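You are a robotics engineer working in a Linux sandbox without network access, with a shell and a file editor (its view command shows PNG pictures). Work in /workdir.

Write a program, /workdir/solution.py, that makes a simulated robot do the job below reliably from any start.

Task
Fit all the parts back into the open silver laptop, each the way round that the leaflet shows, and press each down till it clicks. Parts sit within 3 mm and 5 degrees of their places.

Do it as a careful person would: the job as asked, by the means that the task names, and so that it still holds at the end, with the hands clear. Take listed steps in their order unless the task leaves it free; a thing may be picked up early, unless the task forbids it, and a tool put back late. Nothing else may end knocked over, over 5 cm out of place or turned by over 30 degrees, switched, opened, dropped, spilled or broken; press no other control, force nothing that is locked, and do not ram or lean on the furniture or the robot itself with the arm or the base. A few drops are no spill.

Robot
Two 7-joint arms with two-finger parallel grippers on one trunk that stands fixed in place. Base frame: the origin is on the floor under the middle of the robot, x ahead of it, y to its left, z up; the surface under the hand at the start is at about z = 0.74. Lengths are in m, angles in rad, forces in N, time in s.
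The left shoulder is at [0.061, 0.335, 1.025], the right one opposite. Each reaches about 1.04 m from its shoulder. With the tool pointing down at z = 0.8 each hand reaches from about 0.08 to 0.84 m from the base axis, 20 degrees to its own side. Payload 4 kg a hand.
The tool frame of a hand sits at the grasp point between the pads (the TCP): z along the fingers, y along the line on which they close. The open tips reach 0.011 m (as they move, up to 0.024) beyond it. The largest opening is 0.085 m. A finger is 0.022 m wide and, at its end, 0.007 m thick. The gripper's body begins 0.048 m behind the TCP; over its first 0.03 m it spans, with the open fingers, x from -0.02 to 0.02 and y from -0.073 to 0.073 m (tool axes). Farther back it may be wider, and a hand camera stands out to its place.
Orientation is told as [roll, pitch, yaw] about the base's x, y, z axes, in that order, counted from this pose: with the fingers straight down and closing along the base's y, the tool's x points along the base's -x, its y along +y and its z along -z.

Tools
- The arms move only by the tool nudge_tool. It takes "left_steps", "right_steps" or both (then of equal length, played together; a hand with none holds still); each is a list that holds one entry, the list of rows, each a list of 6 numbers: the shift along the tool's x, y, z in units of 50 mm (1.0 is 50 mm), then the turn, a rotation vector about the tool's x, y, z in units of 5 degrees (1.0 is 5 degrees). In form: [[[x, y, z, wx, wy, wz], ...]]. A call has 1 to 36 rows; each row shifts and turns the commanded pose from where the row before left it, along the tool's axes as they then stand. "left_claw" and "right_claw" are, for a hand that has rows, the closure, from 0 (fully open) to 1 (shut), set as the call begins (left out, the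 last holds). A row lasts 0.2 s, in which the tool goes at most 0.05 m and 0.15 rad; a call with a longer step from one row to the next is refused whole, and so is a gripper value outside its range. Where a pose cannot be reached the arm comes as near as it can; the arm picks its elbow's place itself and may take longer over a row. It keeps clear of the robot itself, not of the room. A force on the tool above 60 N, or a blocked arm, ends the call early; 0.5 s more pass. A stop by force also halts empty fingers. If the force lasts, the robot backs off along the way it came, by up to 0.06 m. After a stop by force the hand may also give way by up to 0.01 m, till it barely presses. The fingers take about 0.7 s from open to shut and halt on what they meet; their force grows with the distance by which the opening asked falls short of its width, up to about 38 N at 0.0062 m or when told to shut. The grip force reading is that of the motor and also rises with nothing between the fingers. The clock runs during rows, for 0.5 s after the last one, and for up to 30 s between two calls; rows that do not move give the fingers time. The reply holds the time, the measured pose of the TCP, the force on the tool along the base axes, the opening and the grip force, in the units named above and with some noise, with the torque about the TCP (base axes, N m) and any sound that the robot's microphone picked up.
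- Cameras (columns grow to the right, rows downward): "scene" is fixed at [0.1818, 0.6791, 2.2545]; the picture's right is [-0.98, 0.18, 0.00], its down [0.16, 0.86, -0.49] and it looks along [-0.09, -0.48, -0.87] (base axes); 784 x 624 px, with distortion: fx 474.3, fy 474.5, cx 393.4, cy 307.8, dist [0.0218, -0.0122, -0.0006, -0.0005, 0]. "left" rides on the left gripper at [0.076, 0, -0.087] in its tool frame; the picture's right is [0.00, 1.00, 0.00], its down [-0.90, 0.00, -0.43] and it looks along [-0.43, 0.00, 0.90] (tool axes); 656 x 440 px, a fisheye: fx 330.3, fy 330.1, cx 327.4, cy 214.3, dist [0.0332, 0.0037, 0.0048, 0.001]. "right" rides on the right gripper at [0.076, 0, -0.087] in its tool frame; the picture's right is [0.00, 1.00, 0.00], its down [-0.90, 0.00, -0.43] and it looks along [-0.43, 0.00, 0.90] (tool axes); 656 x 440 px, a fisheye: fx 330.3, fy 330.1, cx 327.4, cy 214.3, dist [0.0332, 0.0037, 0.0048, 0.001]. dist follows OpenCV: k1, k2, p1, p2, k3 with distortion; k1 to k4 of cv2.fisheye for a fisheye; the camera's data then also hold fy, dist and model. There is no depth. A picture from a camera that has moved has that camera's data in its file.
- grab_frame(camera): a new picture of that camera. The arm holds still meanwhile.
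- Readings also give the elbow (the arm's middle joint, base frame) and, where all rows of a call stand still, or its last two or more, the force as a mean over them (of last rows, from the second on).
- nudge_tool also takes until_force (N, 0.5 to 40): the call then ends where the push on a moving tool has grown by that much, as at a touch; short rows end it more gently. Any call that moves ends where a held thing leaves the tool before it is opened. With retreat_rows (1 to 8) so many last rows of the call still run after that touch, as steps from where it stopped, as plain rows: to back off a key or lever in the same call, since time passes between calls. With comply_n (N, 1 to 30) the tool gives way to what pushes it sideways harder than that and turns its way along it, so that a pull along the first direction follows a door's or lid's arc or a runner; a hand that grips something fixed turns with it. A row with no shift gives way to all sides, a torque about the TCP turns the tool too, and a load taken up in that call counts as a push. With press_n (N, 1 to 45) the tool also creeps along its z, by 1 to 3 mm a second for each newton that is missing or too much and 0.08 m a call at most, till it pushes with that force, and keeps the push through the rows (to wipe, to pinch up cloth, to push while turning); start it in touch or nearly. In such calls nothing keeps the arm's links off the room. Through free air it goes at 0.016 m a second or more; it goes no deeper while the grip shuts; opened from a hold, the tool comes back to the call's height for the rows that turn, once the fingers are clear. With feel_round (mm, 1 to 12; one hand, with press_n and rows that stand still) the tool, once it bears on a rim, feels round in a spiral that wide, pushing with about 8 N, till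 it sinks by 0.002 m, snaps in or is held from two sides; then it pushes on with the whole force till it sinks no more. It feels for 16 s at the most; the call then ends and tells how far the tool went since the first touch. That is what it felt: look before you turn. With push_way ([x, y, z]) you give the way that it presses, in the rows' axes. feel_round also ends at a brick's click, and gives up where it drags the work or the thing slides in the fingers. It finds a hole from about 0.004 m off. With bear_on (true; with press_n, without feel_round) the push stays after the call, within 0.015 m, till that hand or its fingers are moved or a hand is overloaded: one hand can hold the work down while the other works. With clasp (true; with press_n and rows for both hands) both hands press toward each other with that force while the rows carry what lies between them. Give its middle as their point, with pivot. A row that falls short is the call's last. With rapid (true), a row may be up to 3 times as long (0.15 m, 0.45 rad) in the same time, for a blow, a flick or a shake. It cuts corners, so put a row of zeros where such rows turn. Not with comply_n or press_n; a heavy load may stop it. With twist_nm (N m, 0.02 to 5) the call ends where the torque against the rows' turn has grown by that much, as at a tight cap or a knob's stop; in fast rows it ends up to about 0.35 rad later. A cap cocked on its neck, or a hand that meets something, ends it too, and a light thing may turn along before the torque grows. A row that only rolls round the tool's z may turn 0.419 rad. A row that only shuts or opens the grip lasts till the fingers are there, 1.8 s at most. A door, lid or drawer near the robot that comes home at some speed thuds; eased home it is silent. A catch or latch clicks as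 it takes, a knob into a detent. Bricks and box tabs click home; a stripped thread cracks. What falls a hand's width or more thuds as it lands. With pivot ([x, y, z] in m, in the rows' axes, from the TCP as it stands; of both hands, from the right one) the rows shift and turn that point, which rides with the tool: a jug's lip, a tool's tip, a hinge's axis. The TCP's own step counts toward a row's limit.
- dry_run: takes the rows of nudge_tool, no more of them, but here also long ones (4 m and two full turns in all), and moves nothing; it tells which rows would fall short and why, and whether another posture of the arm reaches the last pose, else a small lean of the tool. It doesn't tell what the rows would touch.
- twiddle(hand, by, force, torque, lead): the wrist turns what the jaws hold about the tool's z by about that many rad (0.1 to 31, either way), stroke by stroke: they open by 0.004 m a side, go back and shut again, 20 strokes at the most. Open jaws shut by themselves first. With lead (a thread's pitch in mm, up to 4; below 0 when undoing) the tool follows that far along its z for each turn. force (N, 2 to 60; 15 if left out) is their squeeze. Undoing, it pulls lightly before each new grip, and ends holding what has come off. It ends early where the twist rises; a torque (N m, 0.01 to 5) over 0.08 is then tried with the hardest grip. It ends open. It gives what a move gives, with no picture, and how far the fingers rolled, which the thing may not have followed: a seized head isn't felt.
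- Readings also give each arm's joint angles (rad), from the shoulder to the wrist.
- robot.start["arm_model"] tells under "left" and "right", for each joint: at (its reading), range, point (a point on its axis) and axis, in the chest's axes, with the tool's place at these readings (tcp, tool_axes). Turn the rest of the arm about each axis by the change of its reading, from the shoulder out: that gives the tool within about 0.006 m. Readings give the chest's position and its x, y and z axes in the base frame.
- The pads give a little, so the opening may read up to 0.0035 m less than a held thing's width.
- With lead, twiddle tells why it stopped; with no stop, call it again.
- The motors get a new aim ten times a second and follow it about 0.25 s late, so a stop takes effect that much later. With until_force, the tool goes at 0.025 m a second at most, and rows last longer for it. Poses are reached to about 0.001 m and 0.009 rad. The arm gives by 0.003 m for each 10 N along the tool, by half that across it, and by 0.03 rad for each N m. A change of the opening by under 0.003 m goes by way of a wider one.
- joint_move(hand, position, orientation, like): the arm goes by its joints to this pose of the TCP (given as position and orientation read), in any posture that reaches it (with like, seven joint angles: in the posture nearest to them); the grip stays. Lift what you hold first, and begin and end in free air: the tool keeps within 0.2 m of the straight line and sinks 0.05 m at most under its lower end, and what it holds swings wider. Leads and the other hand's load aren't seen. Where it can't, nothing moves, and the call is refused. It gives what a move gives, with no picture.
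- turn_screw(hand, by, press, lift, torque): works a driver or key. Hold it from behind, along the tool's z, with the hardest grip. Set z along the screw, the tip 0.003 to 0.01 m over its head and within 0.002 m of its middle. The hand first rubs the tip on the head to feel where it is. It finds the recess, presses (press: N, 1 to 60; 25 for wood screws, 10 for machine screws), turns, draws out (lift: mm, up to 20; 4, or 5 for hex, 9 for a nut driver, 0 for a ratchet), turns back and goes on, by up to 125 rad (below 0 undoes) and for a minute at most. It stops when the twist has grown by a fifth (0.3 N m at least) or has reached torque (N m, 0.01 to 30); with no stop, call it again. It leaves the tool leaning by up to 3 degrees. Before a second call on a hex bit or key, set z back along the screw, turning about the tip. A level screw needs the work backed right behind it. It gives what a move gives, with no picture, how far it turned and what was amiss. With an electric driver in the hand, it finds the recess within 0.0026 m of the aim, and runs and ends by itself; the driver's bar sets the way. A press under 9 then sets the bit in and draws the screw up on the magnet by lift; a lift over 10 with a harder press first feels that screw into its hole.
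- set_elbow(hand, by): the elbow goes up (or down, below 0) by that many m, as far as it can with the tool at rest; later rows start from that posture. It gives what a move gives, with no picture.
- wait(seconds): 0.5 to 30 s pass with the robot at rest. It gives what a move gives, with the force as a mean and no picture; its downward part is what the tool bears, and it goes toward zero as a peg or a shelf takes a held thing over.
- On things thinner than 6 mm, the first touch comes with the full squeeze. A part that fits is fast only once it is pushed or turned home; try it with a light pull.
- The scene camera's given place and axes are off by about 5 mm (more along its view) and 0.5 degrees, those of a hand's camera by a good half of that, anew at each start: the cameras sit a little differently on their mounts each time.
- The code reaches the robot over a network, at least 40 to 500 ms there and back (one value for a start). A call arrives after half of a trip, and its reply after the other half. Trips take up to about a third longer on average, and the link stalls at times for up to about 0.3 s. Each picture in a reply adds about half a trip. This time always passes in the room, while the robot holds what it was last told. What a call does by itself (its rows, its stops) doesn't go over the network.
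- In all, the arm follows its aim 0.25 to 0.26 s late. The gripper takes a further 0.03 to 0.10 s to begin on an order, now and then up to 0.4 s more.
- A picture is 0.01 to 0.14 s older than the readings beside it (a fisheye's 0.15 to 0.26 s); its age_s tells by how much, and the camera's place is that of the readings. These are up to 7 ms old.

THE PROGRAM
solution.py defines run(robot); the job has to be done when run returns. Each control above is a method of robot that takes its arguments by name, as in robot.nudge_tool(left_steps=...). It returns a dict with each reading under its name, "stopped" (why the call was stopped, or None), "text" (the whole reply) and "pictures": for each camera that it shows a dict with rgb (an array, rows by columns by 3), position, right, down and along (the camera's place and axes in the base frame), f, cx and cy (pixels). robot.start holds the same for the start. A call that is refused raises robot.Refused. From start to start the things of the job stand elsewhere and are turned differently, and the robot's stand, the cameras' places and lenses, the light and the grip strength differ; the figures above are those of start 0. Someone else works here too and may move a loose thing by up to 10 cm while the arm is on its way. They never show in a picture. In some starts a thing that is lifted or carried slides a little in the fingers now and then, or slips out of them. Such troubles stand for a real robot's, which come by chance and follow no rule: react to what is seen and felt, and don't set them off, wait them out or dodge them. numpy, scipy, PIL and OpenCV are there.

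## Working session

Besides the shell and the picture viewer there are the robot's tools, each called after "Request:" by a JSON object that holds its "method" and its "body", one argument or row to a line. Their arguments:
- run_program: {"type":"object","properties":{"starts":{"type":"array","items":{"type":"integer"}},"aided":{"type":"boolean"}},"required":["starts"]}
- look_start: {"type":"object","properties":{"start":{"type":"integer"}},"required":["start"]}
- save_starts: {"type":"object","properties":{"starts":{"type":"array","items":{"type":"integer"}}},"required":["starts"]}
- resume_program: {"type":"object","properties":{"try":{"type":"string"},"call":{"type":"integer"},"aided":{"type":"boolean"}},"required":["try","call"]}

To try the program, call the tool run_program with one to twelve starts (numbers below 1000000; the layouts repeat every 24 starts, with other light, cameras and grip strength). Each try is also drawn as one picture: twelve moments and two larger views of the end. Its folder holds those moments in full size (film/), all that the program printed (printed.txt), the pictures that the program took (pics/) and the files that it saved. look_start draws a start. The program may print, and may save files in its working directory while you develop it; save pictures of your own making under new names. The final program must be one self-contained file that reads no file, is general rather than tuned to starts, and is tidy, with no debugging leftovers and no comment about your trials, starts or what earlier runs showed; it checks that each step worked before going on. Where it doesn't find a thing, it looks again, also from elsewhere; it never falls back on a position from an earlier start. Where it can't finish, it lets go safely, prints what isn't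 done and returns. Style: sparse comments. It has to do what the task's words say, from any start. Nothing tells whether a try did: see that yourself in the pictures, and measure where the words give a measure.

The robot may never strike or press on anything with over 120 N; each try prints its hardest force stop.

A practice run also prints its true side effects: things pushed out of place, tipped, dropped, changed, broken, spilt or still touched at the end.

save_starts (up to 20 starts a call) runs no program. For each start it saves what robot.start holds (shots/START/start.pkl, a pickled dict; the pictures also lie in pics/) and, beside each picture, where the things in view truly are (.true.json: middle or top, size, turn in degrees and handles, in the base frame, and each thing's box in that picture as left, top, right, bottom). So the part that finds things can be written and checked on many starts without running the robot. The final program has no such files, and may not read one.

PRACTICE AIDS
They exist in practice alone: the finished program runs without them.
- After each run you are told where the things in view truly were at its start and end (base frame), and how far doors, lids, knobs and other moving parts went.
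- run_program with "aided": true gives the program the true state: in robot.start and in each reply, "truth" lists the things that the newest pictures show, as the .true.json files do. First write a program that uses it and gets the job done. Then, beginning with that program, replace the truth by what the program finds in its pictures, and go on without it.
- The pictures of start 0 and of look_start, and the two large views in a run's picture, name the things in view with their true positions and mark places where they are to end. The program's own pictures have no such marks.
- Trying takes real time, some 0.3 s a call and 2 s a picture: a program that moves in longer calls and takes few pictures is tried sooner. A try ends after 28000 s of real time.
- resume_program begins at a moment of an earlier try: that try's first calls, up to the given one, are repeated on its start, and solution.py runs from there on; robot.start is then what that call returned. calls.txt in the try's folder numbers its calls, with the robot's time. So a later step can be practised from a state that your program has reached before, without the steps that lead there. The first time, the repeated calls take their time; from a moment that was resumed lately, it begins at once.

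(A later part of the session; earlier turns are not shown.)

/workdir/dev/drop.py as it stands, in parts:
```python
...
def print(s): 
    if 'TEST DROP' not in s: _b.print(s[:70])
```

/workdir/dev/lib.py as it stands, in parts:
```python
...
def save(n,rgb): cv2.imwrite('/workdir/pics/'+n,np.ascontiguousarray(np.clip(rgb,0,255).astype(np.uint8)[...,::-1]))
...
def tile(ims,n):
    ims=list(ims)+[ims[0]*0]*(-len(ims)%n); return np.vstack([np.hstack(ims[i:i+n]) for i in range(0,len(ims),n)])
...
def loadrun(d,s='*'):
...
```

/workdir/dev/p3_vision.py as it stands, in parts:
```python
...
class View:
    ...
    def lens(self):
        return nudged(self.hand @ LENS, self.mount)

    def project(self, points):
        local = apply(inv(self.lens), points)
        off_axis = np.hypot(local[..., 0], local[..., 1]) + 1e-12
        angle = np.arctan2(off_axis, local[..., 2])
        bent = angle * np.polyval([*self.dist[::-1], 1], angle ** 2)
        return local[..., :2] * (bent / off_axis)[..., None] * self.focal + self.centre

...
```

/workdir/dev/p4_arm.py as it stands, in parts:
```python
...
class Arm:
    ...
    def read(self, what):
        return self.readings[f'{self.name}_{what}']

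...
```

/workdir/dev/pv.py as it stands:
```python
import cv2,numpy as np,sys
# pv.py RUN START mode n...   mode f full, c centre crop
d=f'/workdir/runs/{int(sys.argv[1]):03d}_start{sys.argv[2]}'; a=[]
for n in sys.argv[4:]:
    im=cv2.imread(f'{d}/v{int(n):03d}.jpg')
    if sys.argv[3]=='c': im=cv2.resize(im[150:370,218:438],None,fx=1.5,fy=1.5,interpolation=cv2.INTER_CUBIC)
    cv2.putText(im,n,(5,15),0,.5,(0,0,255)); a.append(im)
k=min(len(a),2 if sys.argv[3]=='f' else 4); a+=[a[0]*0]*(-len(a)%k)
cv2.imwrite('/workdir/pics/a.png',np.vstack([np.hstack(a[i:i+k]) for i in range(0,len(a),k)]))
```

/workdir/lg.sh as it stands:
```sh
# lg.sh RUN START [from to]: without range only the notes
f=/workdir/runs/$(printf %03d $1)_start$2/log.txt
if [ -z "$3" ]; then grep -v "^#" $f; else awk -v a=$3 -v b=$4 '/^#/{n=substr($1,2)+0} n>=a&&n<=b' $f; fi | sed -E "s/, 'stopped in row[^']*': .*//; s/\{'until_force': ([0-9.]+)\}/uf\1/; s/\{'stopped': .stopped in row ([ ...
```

```bash
cd /workdir; grep -c "TEST DROP" runs/018_*/log.txt; for s in 2414 2418 2421; do echo == $s; sh lg.sh 18 $s | grep -m1 -B7 "not found" | cut -c1-150; done; echo == 2409; sh lg.sh 18 2409 | sed -n '/install ram/,$p' | head -70 | cut -c1-150
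```

```text
runs/018_start2401/log.txt:10
runs/018_start2407/log.txt:3
runs/018_start2409/log.txt:4
runs/018_start2414/log.txt:5
runs/018_start2418/log.txt:7
runs/018_start2421/log.txt:4
== 2414
  !! advance TEST DROP
  see wifi module r=0.28 0.57 (699.4 66.8 740 0.7) T(634 -150 753 86 t176)
  see wifi module r=0.28 0.49 (560.5 -253.2 740 92.8) T(634 -150 753 86 t176)
  fit_laptop 0.97 (593.5 -88 740 90.8)
  see wifi module r=0.42 0.58 (789.1 -424.3 752 0.3 0.4 26.6) T(634 -150 753 86 t176)
  fit_laptop 0.99 (593.9 -88.3 740 90.8)
  see wifi module r=0.42 0.52 (567.5 -252.5 740 95.9) T(634 -150 753 86 t176)
  !! search it was not found
== 2418
  !! advance TEST DROP
  see speaker r=0.28 0.26 (527.3 74.5 740 163.9) T(427 -44 751 174 t167)
  see speaker r=0.28 0.31 (528.4 75.8 740 163) T(427 -44 751 174 t167)
  fit_laptop 0.96 (565 23.1 740 175.5)
  see speaker r=0.42 0.30 (496.3 33.1 753.2 0.1 -0.5 25.8) T(427 -44 751 174 t167)
  fit_laptop 0.86 (563.8 22.7 740 175.6)
  see speaker r=0.42 0.37 (464.7 34.6 752.7 0.1 -0.4 24.8) T(427 -44 751 174 t167)
  !! search it was not found
== 2421
  see wifi module r=0.13 0.49 (584.1 36.8 751.6 -1.5 4.5 178.9) T(565 -128 749 63 t174)
  see wifi module r=0.28 0.52 (499.2 -34.4 740 -18.4) T(565 -128 749 63 t174)
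  see wifi module r=0.28 0.53 (488.9 -34.2 740 -10.7) T(565 -128 749 63 t174)
  fit_laptop 0.90 (583.8 -29.1 740 -89.6)
  see wifi module r=0.42 0.55 (751.7 -393.9 740 143.3) T(565 -128 749 63 t174)
  fit_laptop 0.95 (583.8 -28 740 -89.6)
  see wifi module r=0.42 0.56 (483.8 -67.3 753.3 -1.1 0.1 86.6) T(565 -128 749 63 t174)
  !! search it was not found
== 2409
  install ram board done at call 142 t=376.5
  == clock cell insert right cost 0.5 w=20.4 frame (0 0 25.2 180) to (423.2 1 752.8 -77)
  see clock cell r=0.02 0.96 (503.4 -309.6 754 0) T(503 -310 754 -94 t0)
  grasp w=0.0205 (-0.2 0 25.3 180)
  !! advance TEST DROP
  see clock cell r=0.28 0.66 (499.3 -185.6 740 0) T(499 -186 740 165 t180)
  == clock cell insert left cost 0.3 w=20.4 frame (0 0 25.2 180) to (423.2 1 752.8 -167)
  see clock cell r=0.02 0.58 (499 -185.7 740 45) T(499 -186 740 165 t180)
  see clock cell r=0.13 0.58 (499 -185.7 740 45) T(499 -186 740 165 t180)
  see clock cell r=0.28 0.56 (499.1 -185.6 740 45) T(499 -186 740 165 t180)
  see clock cell r=0.28 0.58 (498.8 -185.4 740 0) T(499 -186 740 165 t180)
  fit_laptop 0.96 (526.3 -39.6 740 -166.9)
  see clock cell r=0.42 0.72 (498.3 -186.5 740 0) T(499 -186 740 165 t180)
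  == clock cell insert left cost 0.5 w=20.4 frame (0 0 25.2 90) to (422.3 1.9 752.8 -76.9)
  see clock cell r=0.02 0.69 (498.9 -185.7 740 60) T(499 -186 740 165 t180)
  grasp w=0.0203 (0 0.5 25 90)
  !! advance TEST DROP
  see clock cell r=0.28 0.70 (485.1 -145.1 753.3 0) T(485 -145 751 150 t180)
  == clock cell insert right cost 0.5 w=20.4 frame (0 0 25.2 -90) to (422.3 1.9 752.8 -166.9)
  see clock cell r=0.02 0.60 (485.8 -143.8 753 0.4 0 0) T(485 -145 751 150 t180)
  see clock cell r=0.13 0.60 (485.8 -143.8 753 0.4 0 0) T(485 -145 751 150 t180)
  see clock cell r=0.28 0.73 (483 -148.3 740 0) T(485 -145 751 150 t180)
  == clock cell insert right cost 0.7 w=20.4 frame (0 0 25.2 -90) to (422.3 1.9 752.8 -166.9)
  see clock cell r=0.02 0.60 (486 -143.8 753.3 0) T(485 -145 751 150 t180)
  see clock cell r=0.13 0.60 (486 -143.8 753.3 0) T(485 -145 751 150 t180)
  see clock cell r=0.28 0.70 (482.9 -148.2 740 0) T(485 -145 751 150 t180)
  == clock cell insert right cost 0.7 w=20.4 frame (0 0 25.2 0) to (422.3 1.9 752.8 -166.9)
  see clock cell r=0.02 0.63 (484.3 -144.3 753.1 0.2 0 0) T(485 -145 751 150 t180)
  see clock cell r=0.13 0.63 (484.3 -144.3 753.1 0.2 0 0) T(485 -145 751 150 t180)
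  see clock cell r=0.28 0.70 (488.4 -147.5 740 0) T(485 -145 751 150 t180)
  == clock cell insert right cost 0.9 w=20.4 frame (0 0 25.2 0) to (422.3 1.9 752.8 -166.9)
  see clock cell r=0.02 0.64 (484.2 -144 754 0) T(485 -145 751 150 t180)
  see clock cell r=0.13 0.64 (484.2 -144 754 0) T(485 -145 751 150 t180)
  !! advance it was not seen clearly
  fit_laptop 0.97 (526.2 -39.2 740 -166.9)
  see clock cell r=0.42 0.59 (963.9 -523.2 754 60) T(485 -145 751 150 t180)
  fit_laptop 0.95 (526.9 -40.4 740 -166.9)
  see clock cell r=0.42 0.64 (483.7 -145 754 0) T(485 -145 751 150 t180)
  == clock cell insert left cost 0.8 w=20.4 frame (0 0 25.2 0) to (422.9 1.2 752.8 -166.9)
  see clock cell r=0.02 0.59 (483.7 -144.9 754 0) T(485 -145 751 150 t180)
  see clock cell r=0.13 0.59 (483.7 -144.9 754 0) T(485 -145 751 150 t180)
  see clock cell r=0.28 0.69 (484.8 -144.7 753.3 0) T(485 -145 751 150 t180)
  == clock cell insert left cost 0.7 w=20.4 frame (0 0 25.2 0) to (422.9 1.2 752.8 -166.9)
  see clock cell r=0.02 0.62 (492.1 -144.8 740 0) T(485 -145 751 150 t180)
  see clock cell r=0.13 0.62 (492.1 -144.8 740 0) T(485 -145 751 150 t180)
  see clock cell r=0.28 0.70 (484.9 -144.9 753 0) T(485 -145 751 150 t180)
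  == clock cell insert right cost 0.9 w=20.4 frame (0 0 25.2 90) to (422.9 1.2 752.8 -166.9)
  see clock cell r=0.02 0.65 (485.6 -146.6 754 60) T(485 -145 751 150 t180)
  triangulate 0.52 (485.6 -146.6 754 0)
  !! grasp the fingers did not close on it as they should
  == clock cell insert left cost 1.0 w=20.4 frame (0 0 25.2 180) to (422.9 1.2 752.8 -166.9)
  see clock cell r=0.02 0.59 (478.4 -145.1 740 45) T(486 -145 751 150 t180)
  see clock cell r=0.13 0.59 (478.4 -145.1 740 45) T(486 -145 751 150 t180)
  see clock cell r=0.28 0.63 (481.2 -144.6 740 45) T(486 -145 751 150 t180)
  == clock cell insert left cost 1.0 w=20.4 frame (0 0 25.2 -90) to (422.9 1.2 752.8 -166.9)
  see clock cell r=0.02 0.55 (485.8 -143.7 752.6 -0.1 -0.3 0) T(486 -145 751 150 t180)
  see clock cell r=0.13 0.55 (485.8 -143.7 752.6 -0.1 -0.3 0) T(486 -145 751 150 t180)
  see clock cell r=0.28 0.68 (485.2 -148.7 740 0) T(486 -145 751 150 t180)
  == clock cell insert left cost 1.2 w=20.4 frame (0 0 25.2 -90) to (422.9 1.2 752.8 -166.9)
  see clock cell r=0.02 0.54 (485.4 -151.1 740 60) T(486 -145 751 150 t180)
  see clock cell r=0.13 0.54 (485.4 -151.1 740 60) T(486 -145 751 150 t180)
  see clock cell r=0.28 0.64 (485.6 -144.2 753.1 0) T(486 -145 751 150 t180)
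  == clock cell insert right cost 1.7 w=20.4 frame (0 0 25.2 -90) to (422.9 1.2 752.8 -166.9)
  see clock cell r=0.02 0.63 (485.7 -142.9 754 60) T(486 -145 751 150 t180)
  see clock cell r=0.13 0.63 (485.7 -142.9 754 60) T(486 -145 751 150 t180)
  !! advance it was not seen clearly
  fit_laptop 0.96 (526.1 -39.6 740 -166.9)
  see clock cell r=0.42 0.65 (483.4 -145.5 754 0) T(486 -145 751 150 t180)
  == clock cell insert left cost 1.6 w=20.4 frame (0 0 25.2 180) to (422 1.8 752.8 -166.9)
  see clock cell r=0.02 0.64 (478.9 -145 740 0) T(486 -145 751 150 t180)
```

```bash
cd /workdir && n=$(grep -m1 "^#.*force on the tool pass" runs/018_start2409/log.txt | sed -E 's/^#([0-9]+).*/\1/'); J=1 W=260 sh lg.sh 18 2409 $((n-3)) $((n+4)) | grep -v creep; python3 dev/pv.py 18 2409 f $((n-2)) 2>&1 | tail -1; ls runs/018_start2409/film | tail -3; sh lg.sh 18 2409 | sed -n '/install heat/,/install ram/p' | sed -n '5,14p;48,56p' | cut -c1-130
```

```text
#379 r n=8 d=[222.4,-91.9,-0.3] {'claw': 0.176} p=[377.2,-298.6,1038.7] o=[0.0,0.003,-0.309] F=[-0.77,0.31,0.0] w=0.0703 g=0.1 j=[-0.9,0.1,-1.1,1.8,0.1,1.3,2.6] 
#380 grab right 
#381 r n=22 d=[-306.4,-44.6,59.5]  p=[298.4,-627.1,977.4] o=[-0.003,0.002,-3.096] F=[0.19,-0.32,-0.07] w=0.0703 g=0.1 j=[-1.1,0.3,-0.3,1.8,0.1,1.1,0.9] 
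  fit_laptop 0.95 (526.2 -39.7 740 -166.9)
  see clock cell r=0.42 0.60 (965.5 -524 753.4 60) T(486 -145 751 150 t180)
  == clock cell shift right cost 9.8 w=20.4 frame (0 9.1 26 0 44 90) to (740 -440 740 150)
#382 r n=26 d=[496.1,-238.2,330.6] {'claw': 0.619} p=[720.6,-608.9,879.4] o=[0.047,0.396,2.754] F=[-5.4,0.8,3.4] w=0.0373 g=1.4 j=[-0.4,0.8,-0.0,1.2,0.1,0.7,-0.1] STOP18: the force on the tool passed its limit at 65 N (the readings are from after the stop)
  !! advance stopped in row 18 (right hand): the force on the tool passed its limit at 65 N (the readings are from after the stop)
  == clock cell shift right cost 10.1 w=20.4 frame (0 9.1 26 0 44 90) to (770 -410 740 150)
#383 r n=11 d=[116.8,-185.7,135.8] {'claw': 0.619} p=[724.4,-600.9,870.7] o=[0.131,0.335,2.651] F=[-3.5,1.4,0.0] w=0.032 g=0.5 j=[-0.3,0.9,0.1,1.1,0.1,0.9,-0.3] STOP4: the arm was blocked
  !! advance stopped in row 4 (right hand): the arm was blocked
#384 r n=8 d=[81.1,-165.8,33.1] {'claw': 0.0} p=[740.5,-574.3,853.6] o=[0.126,0.324,2.651] F=[-4.2,4.1,-0.3] w=0.0849 g=0.1 j=[-0.2,1.0,0.1,1.0,0.1,0.9,-0.3] STOP5: the arm was blocked (hand on something outside)
  !! search stopped in row 5 (right hand): the arm was blocked (hand on something outside)
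#385 r n=7 d=[85.3,-133.7,17.7] {'claw': 0.0} p=[740.6,-573.8,850.7] o=[0.173,0.332,2.656] F=[-1.2,1.2,-1.3] w=0.0849 g=0.1 j=[-0.2,1.0,0.2,1.0,0.1,0.9,-0.3] STOP5: the arm was blocked
  !! search stopped in row 5 (right hand): the arm was blocked
#386 r n=7 d=[87.0,-133.0,12.0] {'claw': 0.0} p=[751.1,-562.2,856.3] o=[0.175,0.339,2.677] F=[-1.7,11.0,7.2] w=0.0846 g=0.1 j=[-0.1,1.0,0.2,1.0,0.1,0.9,-0.3] STOP4: the arm was blocked (hand on something outside)
  !! search stopped in row 4 (right hand): the arm was blocked (hand on something outside)
  !! install the clock cell could not be fitted
09_829s.png
10_923s.png
11_1039s.png
  !! advance TEST DROP
  see ram board r=0.28 0.90 (522 -188.5 740 -157.6) T(522 -189 740 -158 t0)
  == ram board insert left cost 4.7 w=30 frame (0 0 21.6 180) to (570.1 -56.9 756.8 -167.1)
  see ram board r=0.02 0.99 (521.8 -188.5 740 -157.6) T(522 -189 740 -158 t0)
  !! grasp the fingers met something on the way down
  == ram board insert left cost 5.0 w=30 frame (0 0 21.6 0) to (570.1 -56.9 756.8 -167.1)
  see ram board r=0.02 0.83 (521.6 -188.8 740 -157.8) T(522 -189 740 -158 t0)
  !! grasp the fingers met something on the way down
  see ram board r=0.28 0.74 (522.1 -188.6 740 -157.8) T(522 -189 740 -158 t0)
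  == ram board insert left cost 5.6 w=30 frame (0 0 21.6 0) to (570.1 -56.9 756.8 -167.1)
```

```bash
cd /workdir && cat > dev/t11.py <<'P'
exec(open('/workdir/dev/lib.py').read())
import re,sys
ims=[]
for run,s,name in((18,2414,'wifi module'),(18,2421,'wifi module'),(18,2418,'laptop speaker'),(18,2409,'yellow clock cell')):
    V=loadrun(run,s); c=[]
    for n,v in V.items():
        for t in v.truth or []:
            if t['name']==name and t.get('tilt',0)>100:
                px=v.project(np.array([t['centre']]))[0]
                if 40<px[0]<616 and 40<px[1]<390 and v.free[int(px[1]),int(px[0])]: c.append((n,px,np.linalg.norm(v.lens[:3,3]-t['centre']))); T=t
    print(s,[(n,round(d,2)) for n,_,d in c[:4]],T)
    for n,px,d in c[:3]:
        ims.append(cv2.resize(cv2.getRectSubPix(V[n].image,(int(50/d),)*2,tuple(map(float,px))),(220,220),interpolation=cv2.INTER_CUBIC))
save('a.png',tile(ims,6))
P
python3 dev/t11.py; grep -h -B4 "grasp the fingers did not" runs/018_*/log.txt | grep -A1 -B1 "n=2 d=.0.0, 0.0, 0.0. {'claw" | sed -E "s/ j=\[[^]]*\]//; s/ o=\[[^]]*\]//; s/\{'stopped.*/STOP/; s/, /,/g; s/t=[0-9.]+ //; s/ d=\[[^]]*\]//" | grep -v "n=3 {'claw\|^--" | cut -c1-110 | head -26
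```

```text
2414 [(190, np.float64(0.24)), (193, np.float64(0.19)), (200, np.float64(0.39)), (202, np.float64(0.51))] {'name': 'wifi module', 'centre': [0.634, -0.15, 0.756], 'size': [0.027, 0.03, 0.004], 'yaw': 86.0, 'tilt': 176, 'foot_top_z': [0.753, 0.759]}
2421 [(222, np.float64(0.23)), (225, np.float64(0.2)), (232, np.float64(0.4)), (234, np.float64(0.48))] {'name': 'wifi module', 'centre': [0.565, -0.128, 0.754], 'size': [0.027, 0.03, 0.004], 'yaw': 63.0, 'tilt': 174, 'foot_top_z': [0.749, 0.758]}
2418 [(302, np.float64(0.23)), (305, np.float64(0.2)), (309, np.float64(0.5)), (314, np.float64(0.45))] {'name': 'laptop speaker', 'centre': [0.427, -0.044, 0.758], 'size': [0.044, 0.022, 0.01], 'yaw': 174.0, 'tilt': 167, 'foot_top_z': [0.751, 0.766]}
2409 [(154, np.float64(0.25)), (157, np.float64(0.18)), (159, np.float64(0.25)), (162, np.float64(0.2))] {'name': 'yellow clock cell', 'centre': [0.486, -0.145, 0.754], 'size': [0.021, 0.02, 0.006], 'yaw': 150.0, 'tilt': 180, 'foot_top_z': [0.751, 0.756]}
#108 l n=1 {'until_force': 5} p=[534.6,-162.7,766.5] F=[-6.4,4.1,14.1] w=0.0432 g=4.6 
#109 l n=2 {'claw': 0.718} p=[535.2,-161.9,766.9] F=[-6.77,5.53,15.88] w=0.025 g=2.9 
#122 l n=1 {'until_force': 5} p=[535.3,-163.2,766.6] F=[1.0,0.4,0.9] w=0.0425 g=0.0 STOP
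#123 l n=2 {'claw': 0.718} p=[535.2,-163.4,767.6] F=[-0.31,0.37,2.13] w=0.0245 g=0.4 
#356 r n=1 {'until_force': 5} p=[324.2,227.3,766.9] F=[0.0,0.7,-0.6] w=0.0339 g=0.0 
#357 r n=2 {'claw': 0.812} p=[324.2,227.4,767.0] F=[0.06,-0.19,0.18] w=0.0158 g=0.0 
#86 r n=1 {'until_force': 5} p=[482.9,-125.3,777.9] F=[2.3,-0.1,5.4] w=0.0417 g=0.6 
#87 r n=2 {'claw': 0.718} p=[482.9,-126.1,781.4] F=[-0.27,-2.33,10.58] w=0.0244 g=2.9 
#101 l n=12 {'until_force': 5} p=[480.6,-131.4,777.2] F=[-0.2,-0.9,-0.7] w=0.0427 g=0.0 
#102 l n=2 {'claw': 0.718} p=[481.5,-129.8,780.7] F=[-0.34,2.03,4.2] w=0.0225 g=5.8 
#131 l n=12 {'until_force': 5} p=[479.8,-132.3,777.6] F=[0.0,-0.3,-0.5] w=0.0418 g=0.0 
#132 l n=2 {'claw': 0.718} p=[479.9,-134.4,780.6] F=[0.06,-2.17,1.94] w=0.0239 g=1.1 
#236 r n=13 {'until_force': 5} p=[645.3,-141.7,776.2] F=[-0.9,-0.2,-0.5] w=0.0484 g=0.1 
#237 r n=2 {'claw': 0.647} p=[645.6,-141.7,779.9] F=[-0.71,-0.4,3.58] w=0.0304 g=0.0 
#240 r n=13 {'until_force': 5} p=[485.8,-145.8,779.6] F=[0.9,0.2,0.3] w=0.0327 g=0.1 
#241 r n=2 {'claw': 0.831} p=[486.1,-145.6,780.4] F=[-0.1,-0.01,1.05] w=0.0139 g=0.1 
#162 l n=13 {'until_force': 5} p=[509.0,-58.0,776.7] F=[0.3,0.9,-0.9] w=0.0333 g=0.1 
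#163 l n=2 {'claw': 0.821} p=[509.5,-58.5,778.9] F=[0.14,0.2,2.15] w=0.0154 g=0.0 
#179 r n=1 {'until_force': 5} p=[505.8,-54.1,774.8] F=[0.3,-1.0,-0.1] w=0.0355 g=0.1 
#180 r n=2 {'claw': 0.795} p=[507.5,-52.9,779.1] F=[0.84,0.31,5.23] w=0.0147 g=0.0 
#194 l n=1 {'until_force': 5} p=[502.1,-54.3,775.2] F=[-0.2,-0.1,0.2] w=0.0333 g=0.1 
#195 l n=2 {'claw': 0.821} p=[502.6,-53.8,779.5] F=[0.0,0.04,2.88] w=0.0152 g=0.3 STOP
#135 r n=1 {'until_force': 5} p=[599.8,-172.6,779.6] F=[3.4,0.7,9.6] w=0.0431 g=2.1 
#136 r n=2 {'claw': 0.718} p=[600.4,-173.9,780.8] F=[5.3,-0.23,11.01] w=0.0246 g=2.6 
#168 l n=12 {'until_force': 5} p=[612.9,10.5,780.2] F=[-0.3,0.0,-0.2] w=0.0425 g=0.1 
#169 l n=2 {'claw': 0.718} p=[613.6,9.7,784.6] F=[-0.56,0.42,3.29] w=0.0241 g=1.1 
```

View /workdir/pics/a.png

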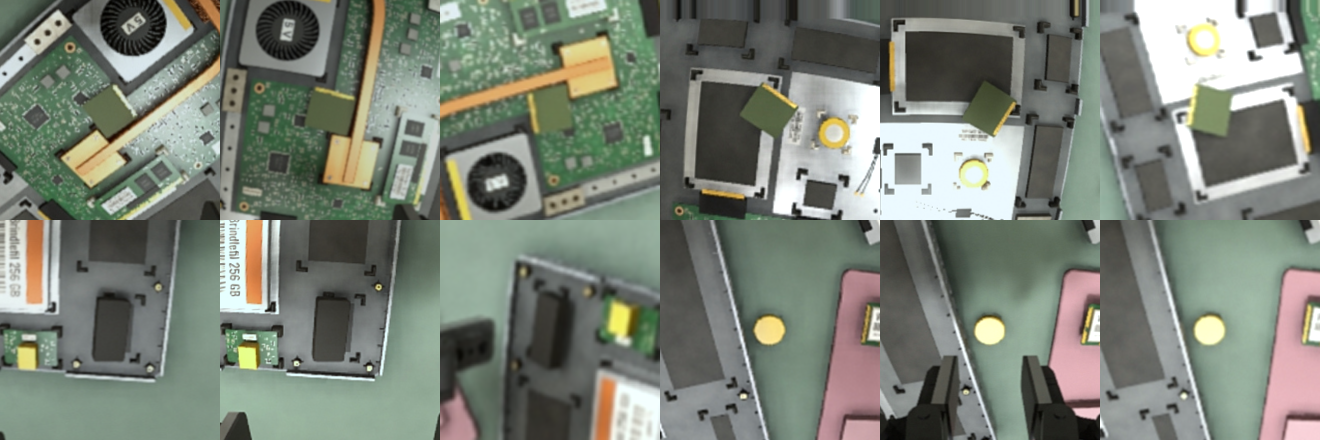

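```bash
cd /workdir && wc -l dev/p[0-9]_*.py && cat mk.sh && cat dev/p0_head.py dev/p1_shapes.py dev/p2_models.py
```

```text
   65 dev/p0_head.py
   76 dev/p1_shapes.py
  142 dev/p2_models.py
  245 dev/p3_vision.py
  162 dev/p4_arm.py
  163 dev/p5_scene.py
  199 dev/p6_plan.py
  418 dev/p7_job.py
 1470 total
cd /workdir; cat dev/p[0-9]_*.py dev/rec.py "$@" > solution.py; python3 -c "import solution"
"""Refit the parts of the silver laptop, in the order and the way round that its leaflet shows."""
import contextlib
import copy
import functools
import itertools
from collections import Counter, namedtuple

import cv2
import numpy as np
from scipy import fft
from scipy.optimize import least_squares
from scipy.spatial.transform import Rotation

BENCH_Z = 0.74
MM = 0.001


# Geometry: poses are 4 x 4 matrices.

def pose(position=(0, 0, 0), yaw=0.0, lean=(0, 0)):
    c, s = np.cos(yaw), np.sin(yaw)
    out = np.eye(4)
    out[:3, :3] = np.array([[c, -s, 0], [s, c, 0], [0, 0, 1]]) @ cv2.Rodrigues(np.array([*lean, 0.0]))[0]
    out[:3, 3] = position
    return out


def apply(frame, points):
    return np.asarray(points) @ frame[:3, :3].T + frame[:3, 3]


def inv(frame):
    return np.linalg.inv(frame)


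def shifted(frame, x=0.0, y=0.0, z=0.0):
    out = frame.copy()
    out[:3, 3] += (x, y, z)
    return out


def yaw_of(frame):
    return np.arctan2(frame[1, 0] - frame[0, 1], frame[0, 0] + frame[1, 1])


def lean_of(frame):
    return Rotation.from_matrix((pose(yaw=-yaw_of(frame)) @ frame)[:3, :3]).as_rotvec()[:2]


def levelled(frame):
    return pose(frame[:3, 3], yaw_of(frame))


def tilt_of(frame):
    return np.arccos(np.clip(frame[2, 2], -1, 1))


def wrap(angle, period=2 * np.pi):
    return (angle + period / 2) % period - period / 2


def apart(a, b):
    return np.linalg.norm(a[:2, 3] - b[:2, 3])


# Looks of things, in mm: flat faces drawn from the bottom up. A face's wall is the height of the
# side below its outline; faces with wall None give colour but no edges.

Face = namedtuple('Face', 'outline z colour wall', defaults=[0])


def box(x0, x1, y0, y1, radius=0):
    if not radius:
        return np.array([[x1, y1], [x0, y1], [x0, y0], [x1, y0]], float)
    corners = box(x0 + radius, x1 - radius, y0 + radius, y1 - radius)
    steps = np.linspace(0, 1, 4 if radius < 8 else 7)
    return np.array([corner + radius * np.array([np.cos(a), np.sin(a)])
                     for k, corner in enumerate(corners) for a in (k + steps) * np.pi / 2])


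def disc(x, y, radius):
    return box(x - radius, x + radius, y - radius, y + radius, radius)


class Model:
    def __init__(self, height, faces, piece=4.0):
        self.faces, self.height = faces, height * MM
        corners = np.vstack([face.outline for face in faces]) * MM
        self.low, self.high = corners.min(0), corners.max(0)
        self.radius = np.linalg.norm(corners, axis=1).max()
        self.top = max(face.z for face in faces) * MM
        self.corners = np.array(list(itertools.product(*zip(self.low, self.high), (0, self.top))))
        edges = np.array([edge for k in range(len(faces)) for edge in self._edges(k, piece)])
        self.middle, self.half, self.wall = edges[:, :3] * MM, edges[:, 3:6] * MM, edges[:, 6] * MM
        self.contrast = edges[:, 7:]
        grid = itertools.product(*np.linspace(self.low, self.high, 32)[1:-1].T / MM)
        covered = [(point, faces[k]) for point in grid if (k := self._face_at(point)) >= 0]
        self.dots = np.array([(*point, face.z) for point, face in covered]) * MM
        self.colours = np.array([face.colour for _, face in covered], np.float32)

    def _face_at(self, point):
        inside = [k for k, face in enumerate(self.faces)
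                  if cv2.pointPolygonTest(face.outline.astype(np.float32), tuple(point), False) > 0]
        return max(inside, default=-1)

    def _edges(self, k, piece):
        face = self.faces[k]
        if face.wall is None:
            return
        for a, b in zip(face.outline, np.roll(face.outline, -1, 0)):
            length = np.linalg.norm(b - a)
            count = int(np.ceil(length / piece - 0.1))
            for i in range(count):
                middle = a + (b - a) * (i + 0.5) / count
                normal = np.array([b[1] - a[1], a[0] - b[0]]) / length
                beyond = self._face_at(middle + 0.6 * normal)
                if self._face_at(middle - 0.6 * normal) != k or beyond > k:
                    continue
                contrast = np.subtract(face.colour, self.faces[beyond].colour) * (beyond >= 0)
                contrast = contrast / max(np.linalg.norm(contrast), 1)
                yield [*middle, face.z, *(b - a) / count / 2, 0, face.wall, *contrast]

    def draw(self, yaw, scale, ground):
        """Top view with scale metres per pixel and its weights, with a rim of ground if given."""
        rim, fine = 0.003 + 0.04 * self.radius, 3
        half = int((self.radius + rim) / scale) + 1
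        size = (2 * half + 1) * fine
        image = np.full((size, size, 3), ground or self.faces[0].colour, np.uint8)
        weight = np.zeros((size, size), np.uint8)
        turn = np.array([[np.cos(yaw), np.sin(yaw)], [-np.sin(yaw), np.cos(yaw)]])
        for face in self.faces:
            points = [np.round(face.outline @ turn * MM * fine / scale + (size - 1) / 2).astype(np.int32)]
            cv2.fillPoly(image, points, face.colour)
            cv2.fillPoly(weight, points, 255)
            if ground:
                cv2.polylines(weight, points, True, 255, int(2 * rim * fine / scale))
        image, weight = (cv2.resize(a, (2 * half + 1,) * 2, interpolation=cv2.INTER_AREA)
                         for a in (image, weight))
        return image.astype(np.float32), weight.astype(np.float32) / 255


MAT, PINK = (125, 146, 128), (190, 145, 155)
WHITE, SHINY, STEEL, GREY = (225, 222, 215), (195, 195, 190), (160, 158, 155), (88, 88, 90)
DARK, BLACK = (62, 61, 58), (45, 44, 42)
GREEN, BLUE, OLIVE = (66, 112, 70), (52, 88, 145), (100, 108, 60)
YELLOW, GOLD, COPPER, ORANGE = (225, 190, 60), (205, 170, 85), (195, 125, 75), (225, 125, 60)

LAPTOP = Model(12.5, [
    Face(box(-170, 170, -118, 118), 15.5, STEEL, None),
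    Face(box(-167.5, 167.5, -115.55, 115.55), 15.5, GREY),
    Face(box(160, 170, -92, 48), 10, GREY, None),
    Face(box(-170, -160, -118, -35), 10, GREY, None),
    Face(box(-86.1, 86.1, 59.9, 98.1), 10.4, DARK),
    Face(box(-150.2, -113.8, 78.9, 93.1), 10.4, DARK),
    Face(box(113.8, 150.2, 78.9, 93.1), 10.4, DARK),
    Face(box(-136.2, -87.8, -100.2, -51.8), 10.3, DARK),
    Face(box(-162, -150, -102, -48), 14.3, BLACK, 3.8),
    Face(box(140, 158.1, 4, 36.2), 13.2, DARK, 2.7),
    Face(box(135.9, 158.1, -84, -27.8), 13.2, DARK, 2.7),
    Face(box(35.9, 124.1, -24, 40.1), 10.2, STEEL),
    Face(box(44.6, 115.5, -15, 31.1), 10.9, DARK),
    Face(box(26, 128.1, -110, -29.9), 10.2, STEEL),
    Face(box(-50, 27, -110, -99), 10.2, STEEL, None),
    Face(box(36.6, 55.5, -73, -51), 14.4, DARK, 3.9),
    Face(np.array([[24.2, 48.2], [-163.8, 48.2], [-163.8, -38], [-76, -38], [-76, -95], [24.2, -95]]),
         13.6, GREEN, 1.4),
    Face(box(-145.1, -102.9, 34.9, 45.1), 13.6, WHITE),
    Face(box(-168, -150, 17.5, 32), 20, STEEL, None),
    Face(box(-67.8, -8.2, 15, 37), 16.8, WHITE),
    Face(box(-62, -14, 42, 46), 16.8, WHITE, None),
    Face(box(-43, -17, -31, -5), 14.5, OLIVE, None),
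    Face(box(19, 35, -10, 26), 15, BLACK, None),
    Face(box(35, 38, -8, 24), 14, GOLD),
    Face(box(19, 27.5, -76, -48), 15, BLACK, None),
    Face(box(-81, -51, -113, -99), 16, STEEL, None),
    Face(box(131, 161, -113, -99), 16, STEEL, None),
    *[Face(disc(x, y, 3.55), 13.7, GOLD) for x, y in ((-158, 42), (-86, 42), (18, 42), (-70, -89), (18, -89))],
    *[Face(disc(x, y, 2.05), 15, GOLD) for x, y in
      ((-160, 108), (-100, 108), (100, 108), (160, 108), (-160, 58), (160, 54))],
], piece=7)
LEAFLET_EDGE = Model(5, [
    Face(box(-14, 20, -226, 226), 0, MAT, None),
    Face(box(0, 20, -210, 210), 5, WHITE),
], piece=20)
SHEET = Model(0, [Face(box(4, 301, -210, 210), 2, WHITE)], piece=15)
SHEET.middle, SHEET.half = (apply(pose(lean=(0, -np.pi / 3)), points) for points in (SHEET.middle, SHEET.half))
FAN = Model(10.8, [
    Face(box(-28, 28, -28, 28, 3), 10.7, STEEL),
    Face(box(-28, -22.5, -24, 24), 11.2, YELLOW),
    Face(disc(0.9, 0, 20.9), 10.9, (55, 55, 55)),
    Face(box(-6.1, 7.9, -3.6, 3.6), 10.7, (190, 188, 182)),
])
PIPE = Model(6, [
    Face(box(-75.5, -59.5, -51, 4), 5, (150, 95, 55), None),
    Face(box(41.8, 75.2, 17.3, 50.7), 5, (215, 152, 85), 4.8),
    Face(np.array([[41.5, 37.8], [-39, 37.8], [-52, 36.8], [-62, 33.6], [-68.8, 27.8], [-71.3, 20], [-71.3, -51],
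                   [-63.7, -51], [-63.7, 19], [-62, 23.7], [-58, 26.9], [-50.5, 29.2], [-39, 30.2], [41.5, 30.2]]),
         7.7, COPPER),
    Face(box(40, 73, 30.2, 37.8), 7.7, COPPER, None),
    Face(box(-71.3, -63.7, -51, -20), 7.7, COPPER, None),
], piece=6)
RAM = Model(2.5, [
    Face(box(-33.7, 33.7, -15, 15), 2.2, GREEN, 0.8),
    Face(box(-32, 32, 11.6, 15), 2.3, GOLD),
    Face(box(3, 29.2, -9.6, 2.8), 3.6, (195, 193, 188)),
    Face(box(-29.6, -18.2, -10.7, 3.7), 3, GREY, None),
    Face(box(-14.6, -3.2, -10.7, 3.7), 3, GREY, None),
    Face(box(-15, 15, 4.5, 9.7), 3, DARK),
])
CELL = Model(5.3, [
    Face(disc(0, 0, 10.2), 5.1, YELLOW, 4.8),
    Face(disc(0, 0, 6.2), 5.5, SHINY),
])
WIFI = Model(3, [
    Face(box(-13.5, 13.5, -15, 15), 1.3, GREEN, 0.8),
    Face(box(-13.5, -11, -13, 13), 1.3, GOLD, None),
    Face(box(-10.5, 10.5, -10.3, 12.4), 3.9, WHITE),
    Face(box(-7.6, 7.6, -3, 9.4), 3.9, STEEL),
    *[Face(box(x - 1, x + 1, -3, 9.4), 3.9, STEEL, None) for x in (-6.6, 6.6)],
    Face(disc(1, -12.7, 1.3), 2, GOLD, None),
    Face(disc(7, -12.7, 1.3), 2, GOLD, None),
], piece=3)
CHARGER = Model(5, [
    Face(box(-13, 13, -20, 20), 1.3, GREEN, 1.2),
    Face(box(-11.3, -6.9, -5.1, 5.1), 3.7, WHITE),
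    Face(box(-4, 12.5, -6.6, 6.6), 11.3, YELLOW, 9.7),
], piece=3)
PORTS = Model(4, [
    Face(box(-15, 15, -32, 32), 1.3, BLUE, 0.8),
    Face(box(-12.7, -7.4, -9.1, 9.1), 3.4, WHITE),
    Face(box(-2, 14.9, 3.9, 18), 8.2, SHINY),
    Face(box(-2, 14.9, -18, -3.9), 8.2, SHINY),
])
DISK = Model(8.2, [
    Face(box(-38.9, 38.9, -26.7, 26.7), 8, (180, 178, 175)),
    Face(box(-27.8, 34.9, -22, 22), 8.3, WHITE, None),
    Face(box(-24, 29, -18, 7), 8.3, (185, 182, 175), None),
    Face(box(-27.8, 34.9, 11.9, 22.9), 8.3, ORANGE),
    Face(box(-39, -33.3, -17.5, 17.5), 8.2, DARK),
])
SPEAKER = Model(10, [
    Face(box(-22, 22, -11, 11), 9.3, BLACK, 8.5),
    Face(box(-14.3, 14.3, -8.7, 8.7, 5.5), 10.1, (180, 178, 170)),
    Face(box(-11.4, 11.4, -6, 6, 4), 10.2, BLACK),
    Face(disc(-18, 0, 2.65), 10.3, (105, 135, 195)),
    Face(disc(18, 0, 2.65), 10.3, (105, 135, 195)),
])
BATTERY = Model(10.5, [
    Face(box(-89.8, 89.8, -22.9, 22.9), 10.1, (56, 54, 52), 9.2),
    Face(box(-79.9, -54.5, -22.9, -12), 10.9, (200, 195, 185), 4.8),
    Face(box(44, 76.4, -14.6, 1.9), 10.8, (175, 175, 175)),
    Face(box(-35, 75, 8, 14), 10.8, GREY, None),
], piece=6)

# A grip: its middle, the turn of the closing line from the part's y axis, the part's width there,
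# the finger tips' height over the part's foot (mm, degrees) and how much it is disliked.
Grip = namedtuple('Grip', 'x y turn width tips cost')
# A kind of part: its bays in the laptop, how many turns of it look alike, and spots to press on.
Kind = namedtuple('Kind', 'name model bays symmetry grips spots')

LEAFLET_ORDER = [
    Kind('fan', FAN, [(-112, -76, 10.7)], 1,
         [Grip(0, 0, 0, 56, 4, 0), Grip(0, 0, 90, 56, 4, 0)], [(0, 0, 11)]),
    Kind('heat pipe', PIPE, [(-88.5, -52, 14.6)], 1,
         [Grip(0, 34, 0, 8, 2.5, 0), Grip(58.5, 34, 90, 34, 1.5, 6)], [(58.5, 34, 8), (0, 34, 8)]),
    Kind('ram board', RAM, [(-38, 26, 16.8)], 1,
         [Grip(0, 0, 0, 30, -2, 0), Grip(0, 0, 90, 67.6, -2, 4)], [(0, 0, 3.6)]),
    Kind('clock cell', CELL, [(92, -64, 12.8)], 4,
         [Grip(0, 0, turn, 20.4, 1, 0) for turn in (0, 90)], [(0, 0, 5.5)]),
    Kind('wifi module', WIFI, [(46, -62, 14.6)], 1,
         [Grip(0, 0, 90, 27, -2.5, 0), Grip(0, 0, 0, 30, -2.5, 0), Grip(0, 1, 90, 21.2, 0.5, 2),
          Grip(0, 1, 0, 23.4, 0.5, 2.5)], [(0, 0, 4)]),
    Kind('charging board', CHARGER, [(149, 20, 13.6)], 1,
         [Grip(4.2, 0, 90, 16.5, 5, 0), Grip(4.2, 0, 0, 13.2, 5, 1.2)], [(2, 0, 11.3)]),
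    Kind('port board', PORTS, [(147, -56, 13.6)], 1,
         [Grip(6.5, 0, 0, 36, 3, 0), Grip(6.5, 0, 90, 17, 4.4, 1.5)], [(2, 0, 8.2)]),
    Kind('disk', DISK, [(80, 8, 11.5)], 1,
         [Grip(0, 0, 0, 54, 2.5, 0), Grip(0, 0, 90, 78, 3.5, 3)], [(0, 0, 8.3)]),
    Kind('speaker', SPEAKER, [(-132, 86, 10.6), (132, 86, 10.6)], 2,
         [Grip(0, 0, 0, 22, 2.5, 0), Grip(0, 0, 90, 44, 4, 1)], [(0, 0, 10.2)]),
    Kind('battery', BATTERY, [(0, 79, 10.6)], 1,
         [Grip(0, 0, 0, 46, 3.5, 0)], [(0, 0, 10.8)]),
]
```

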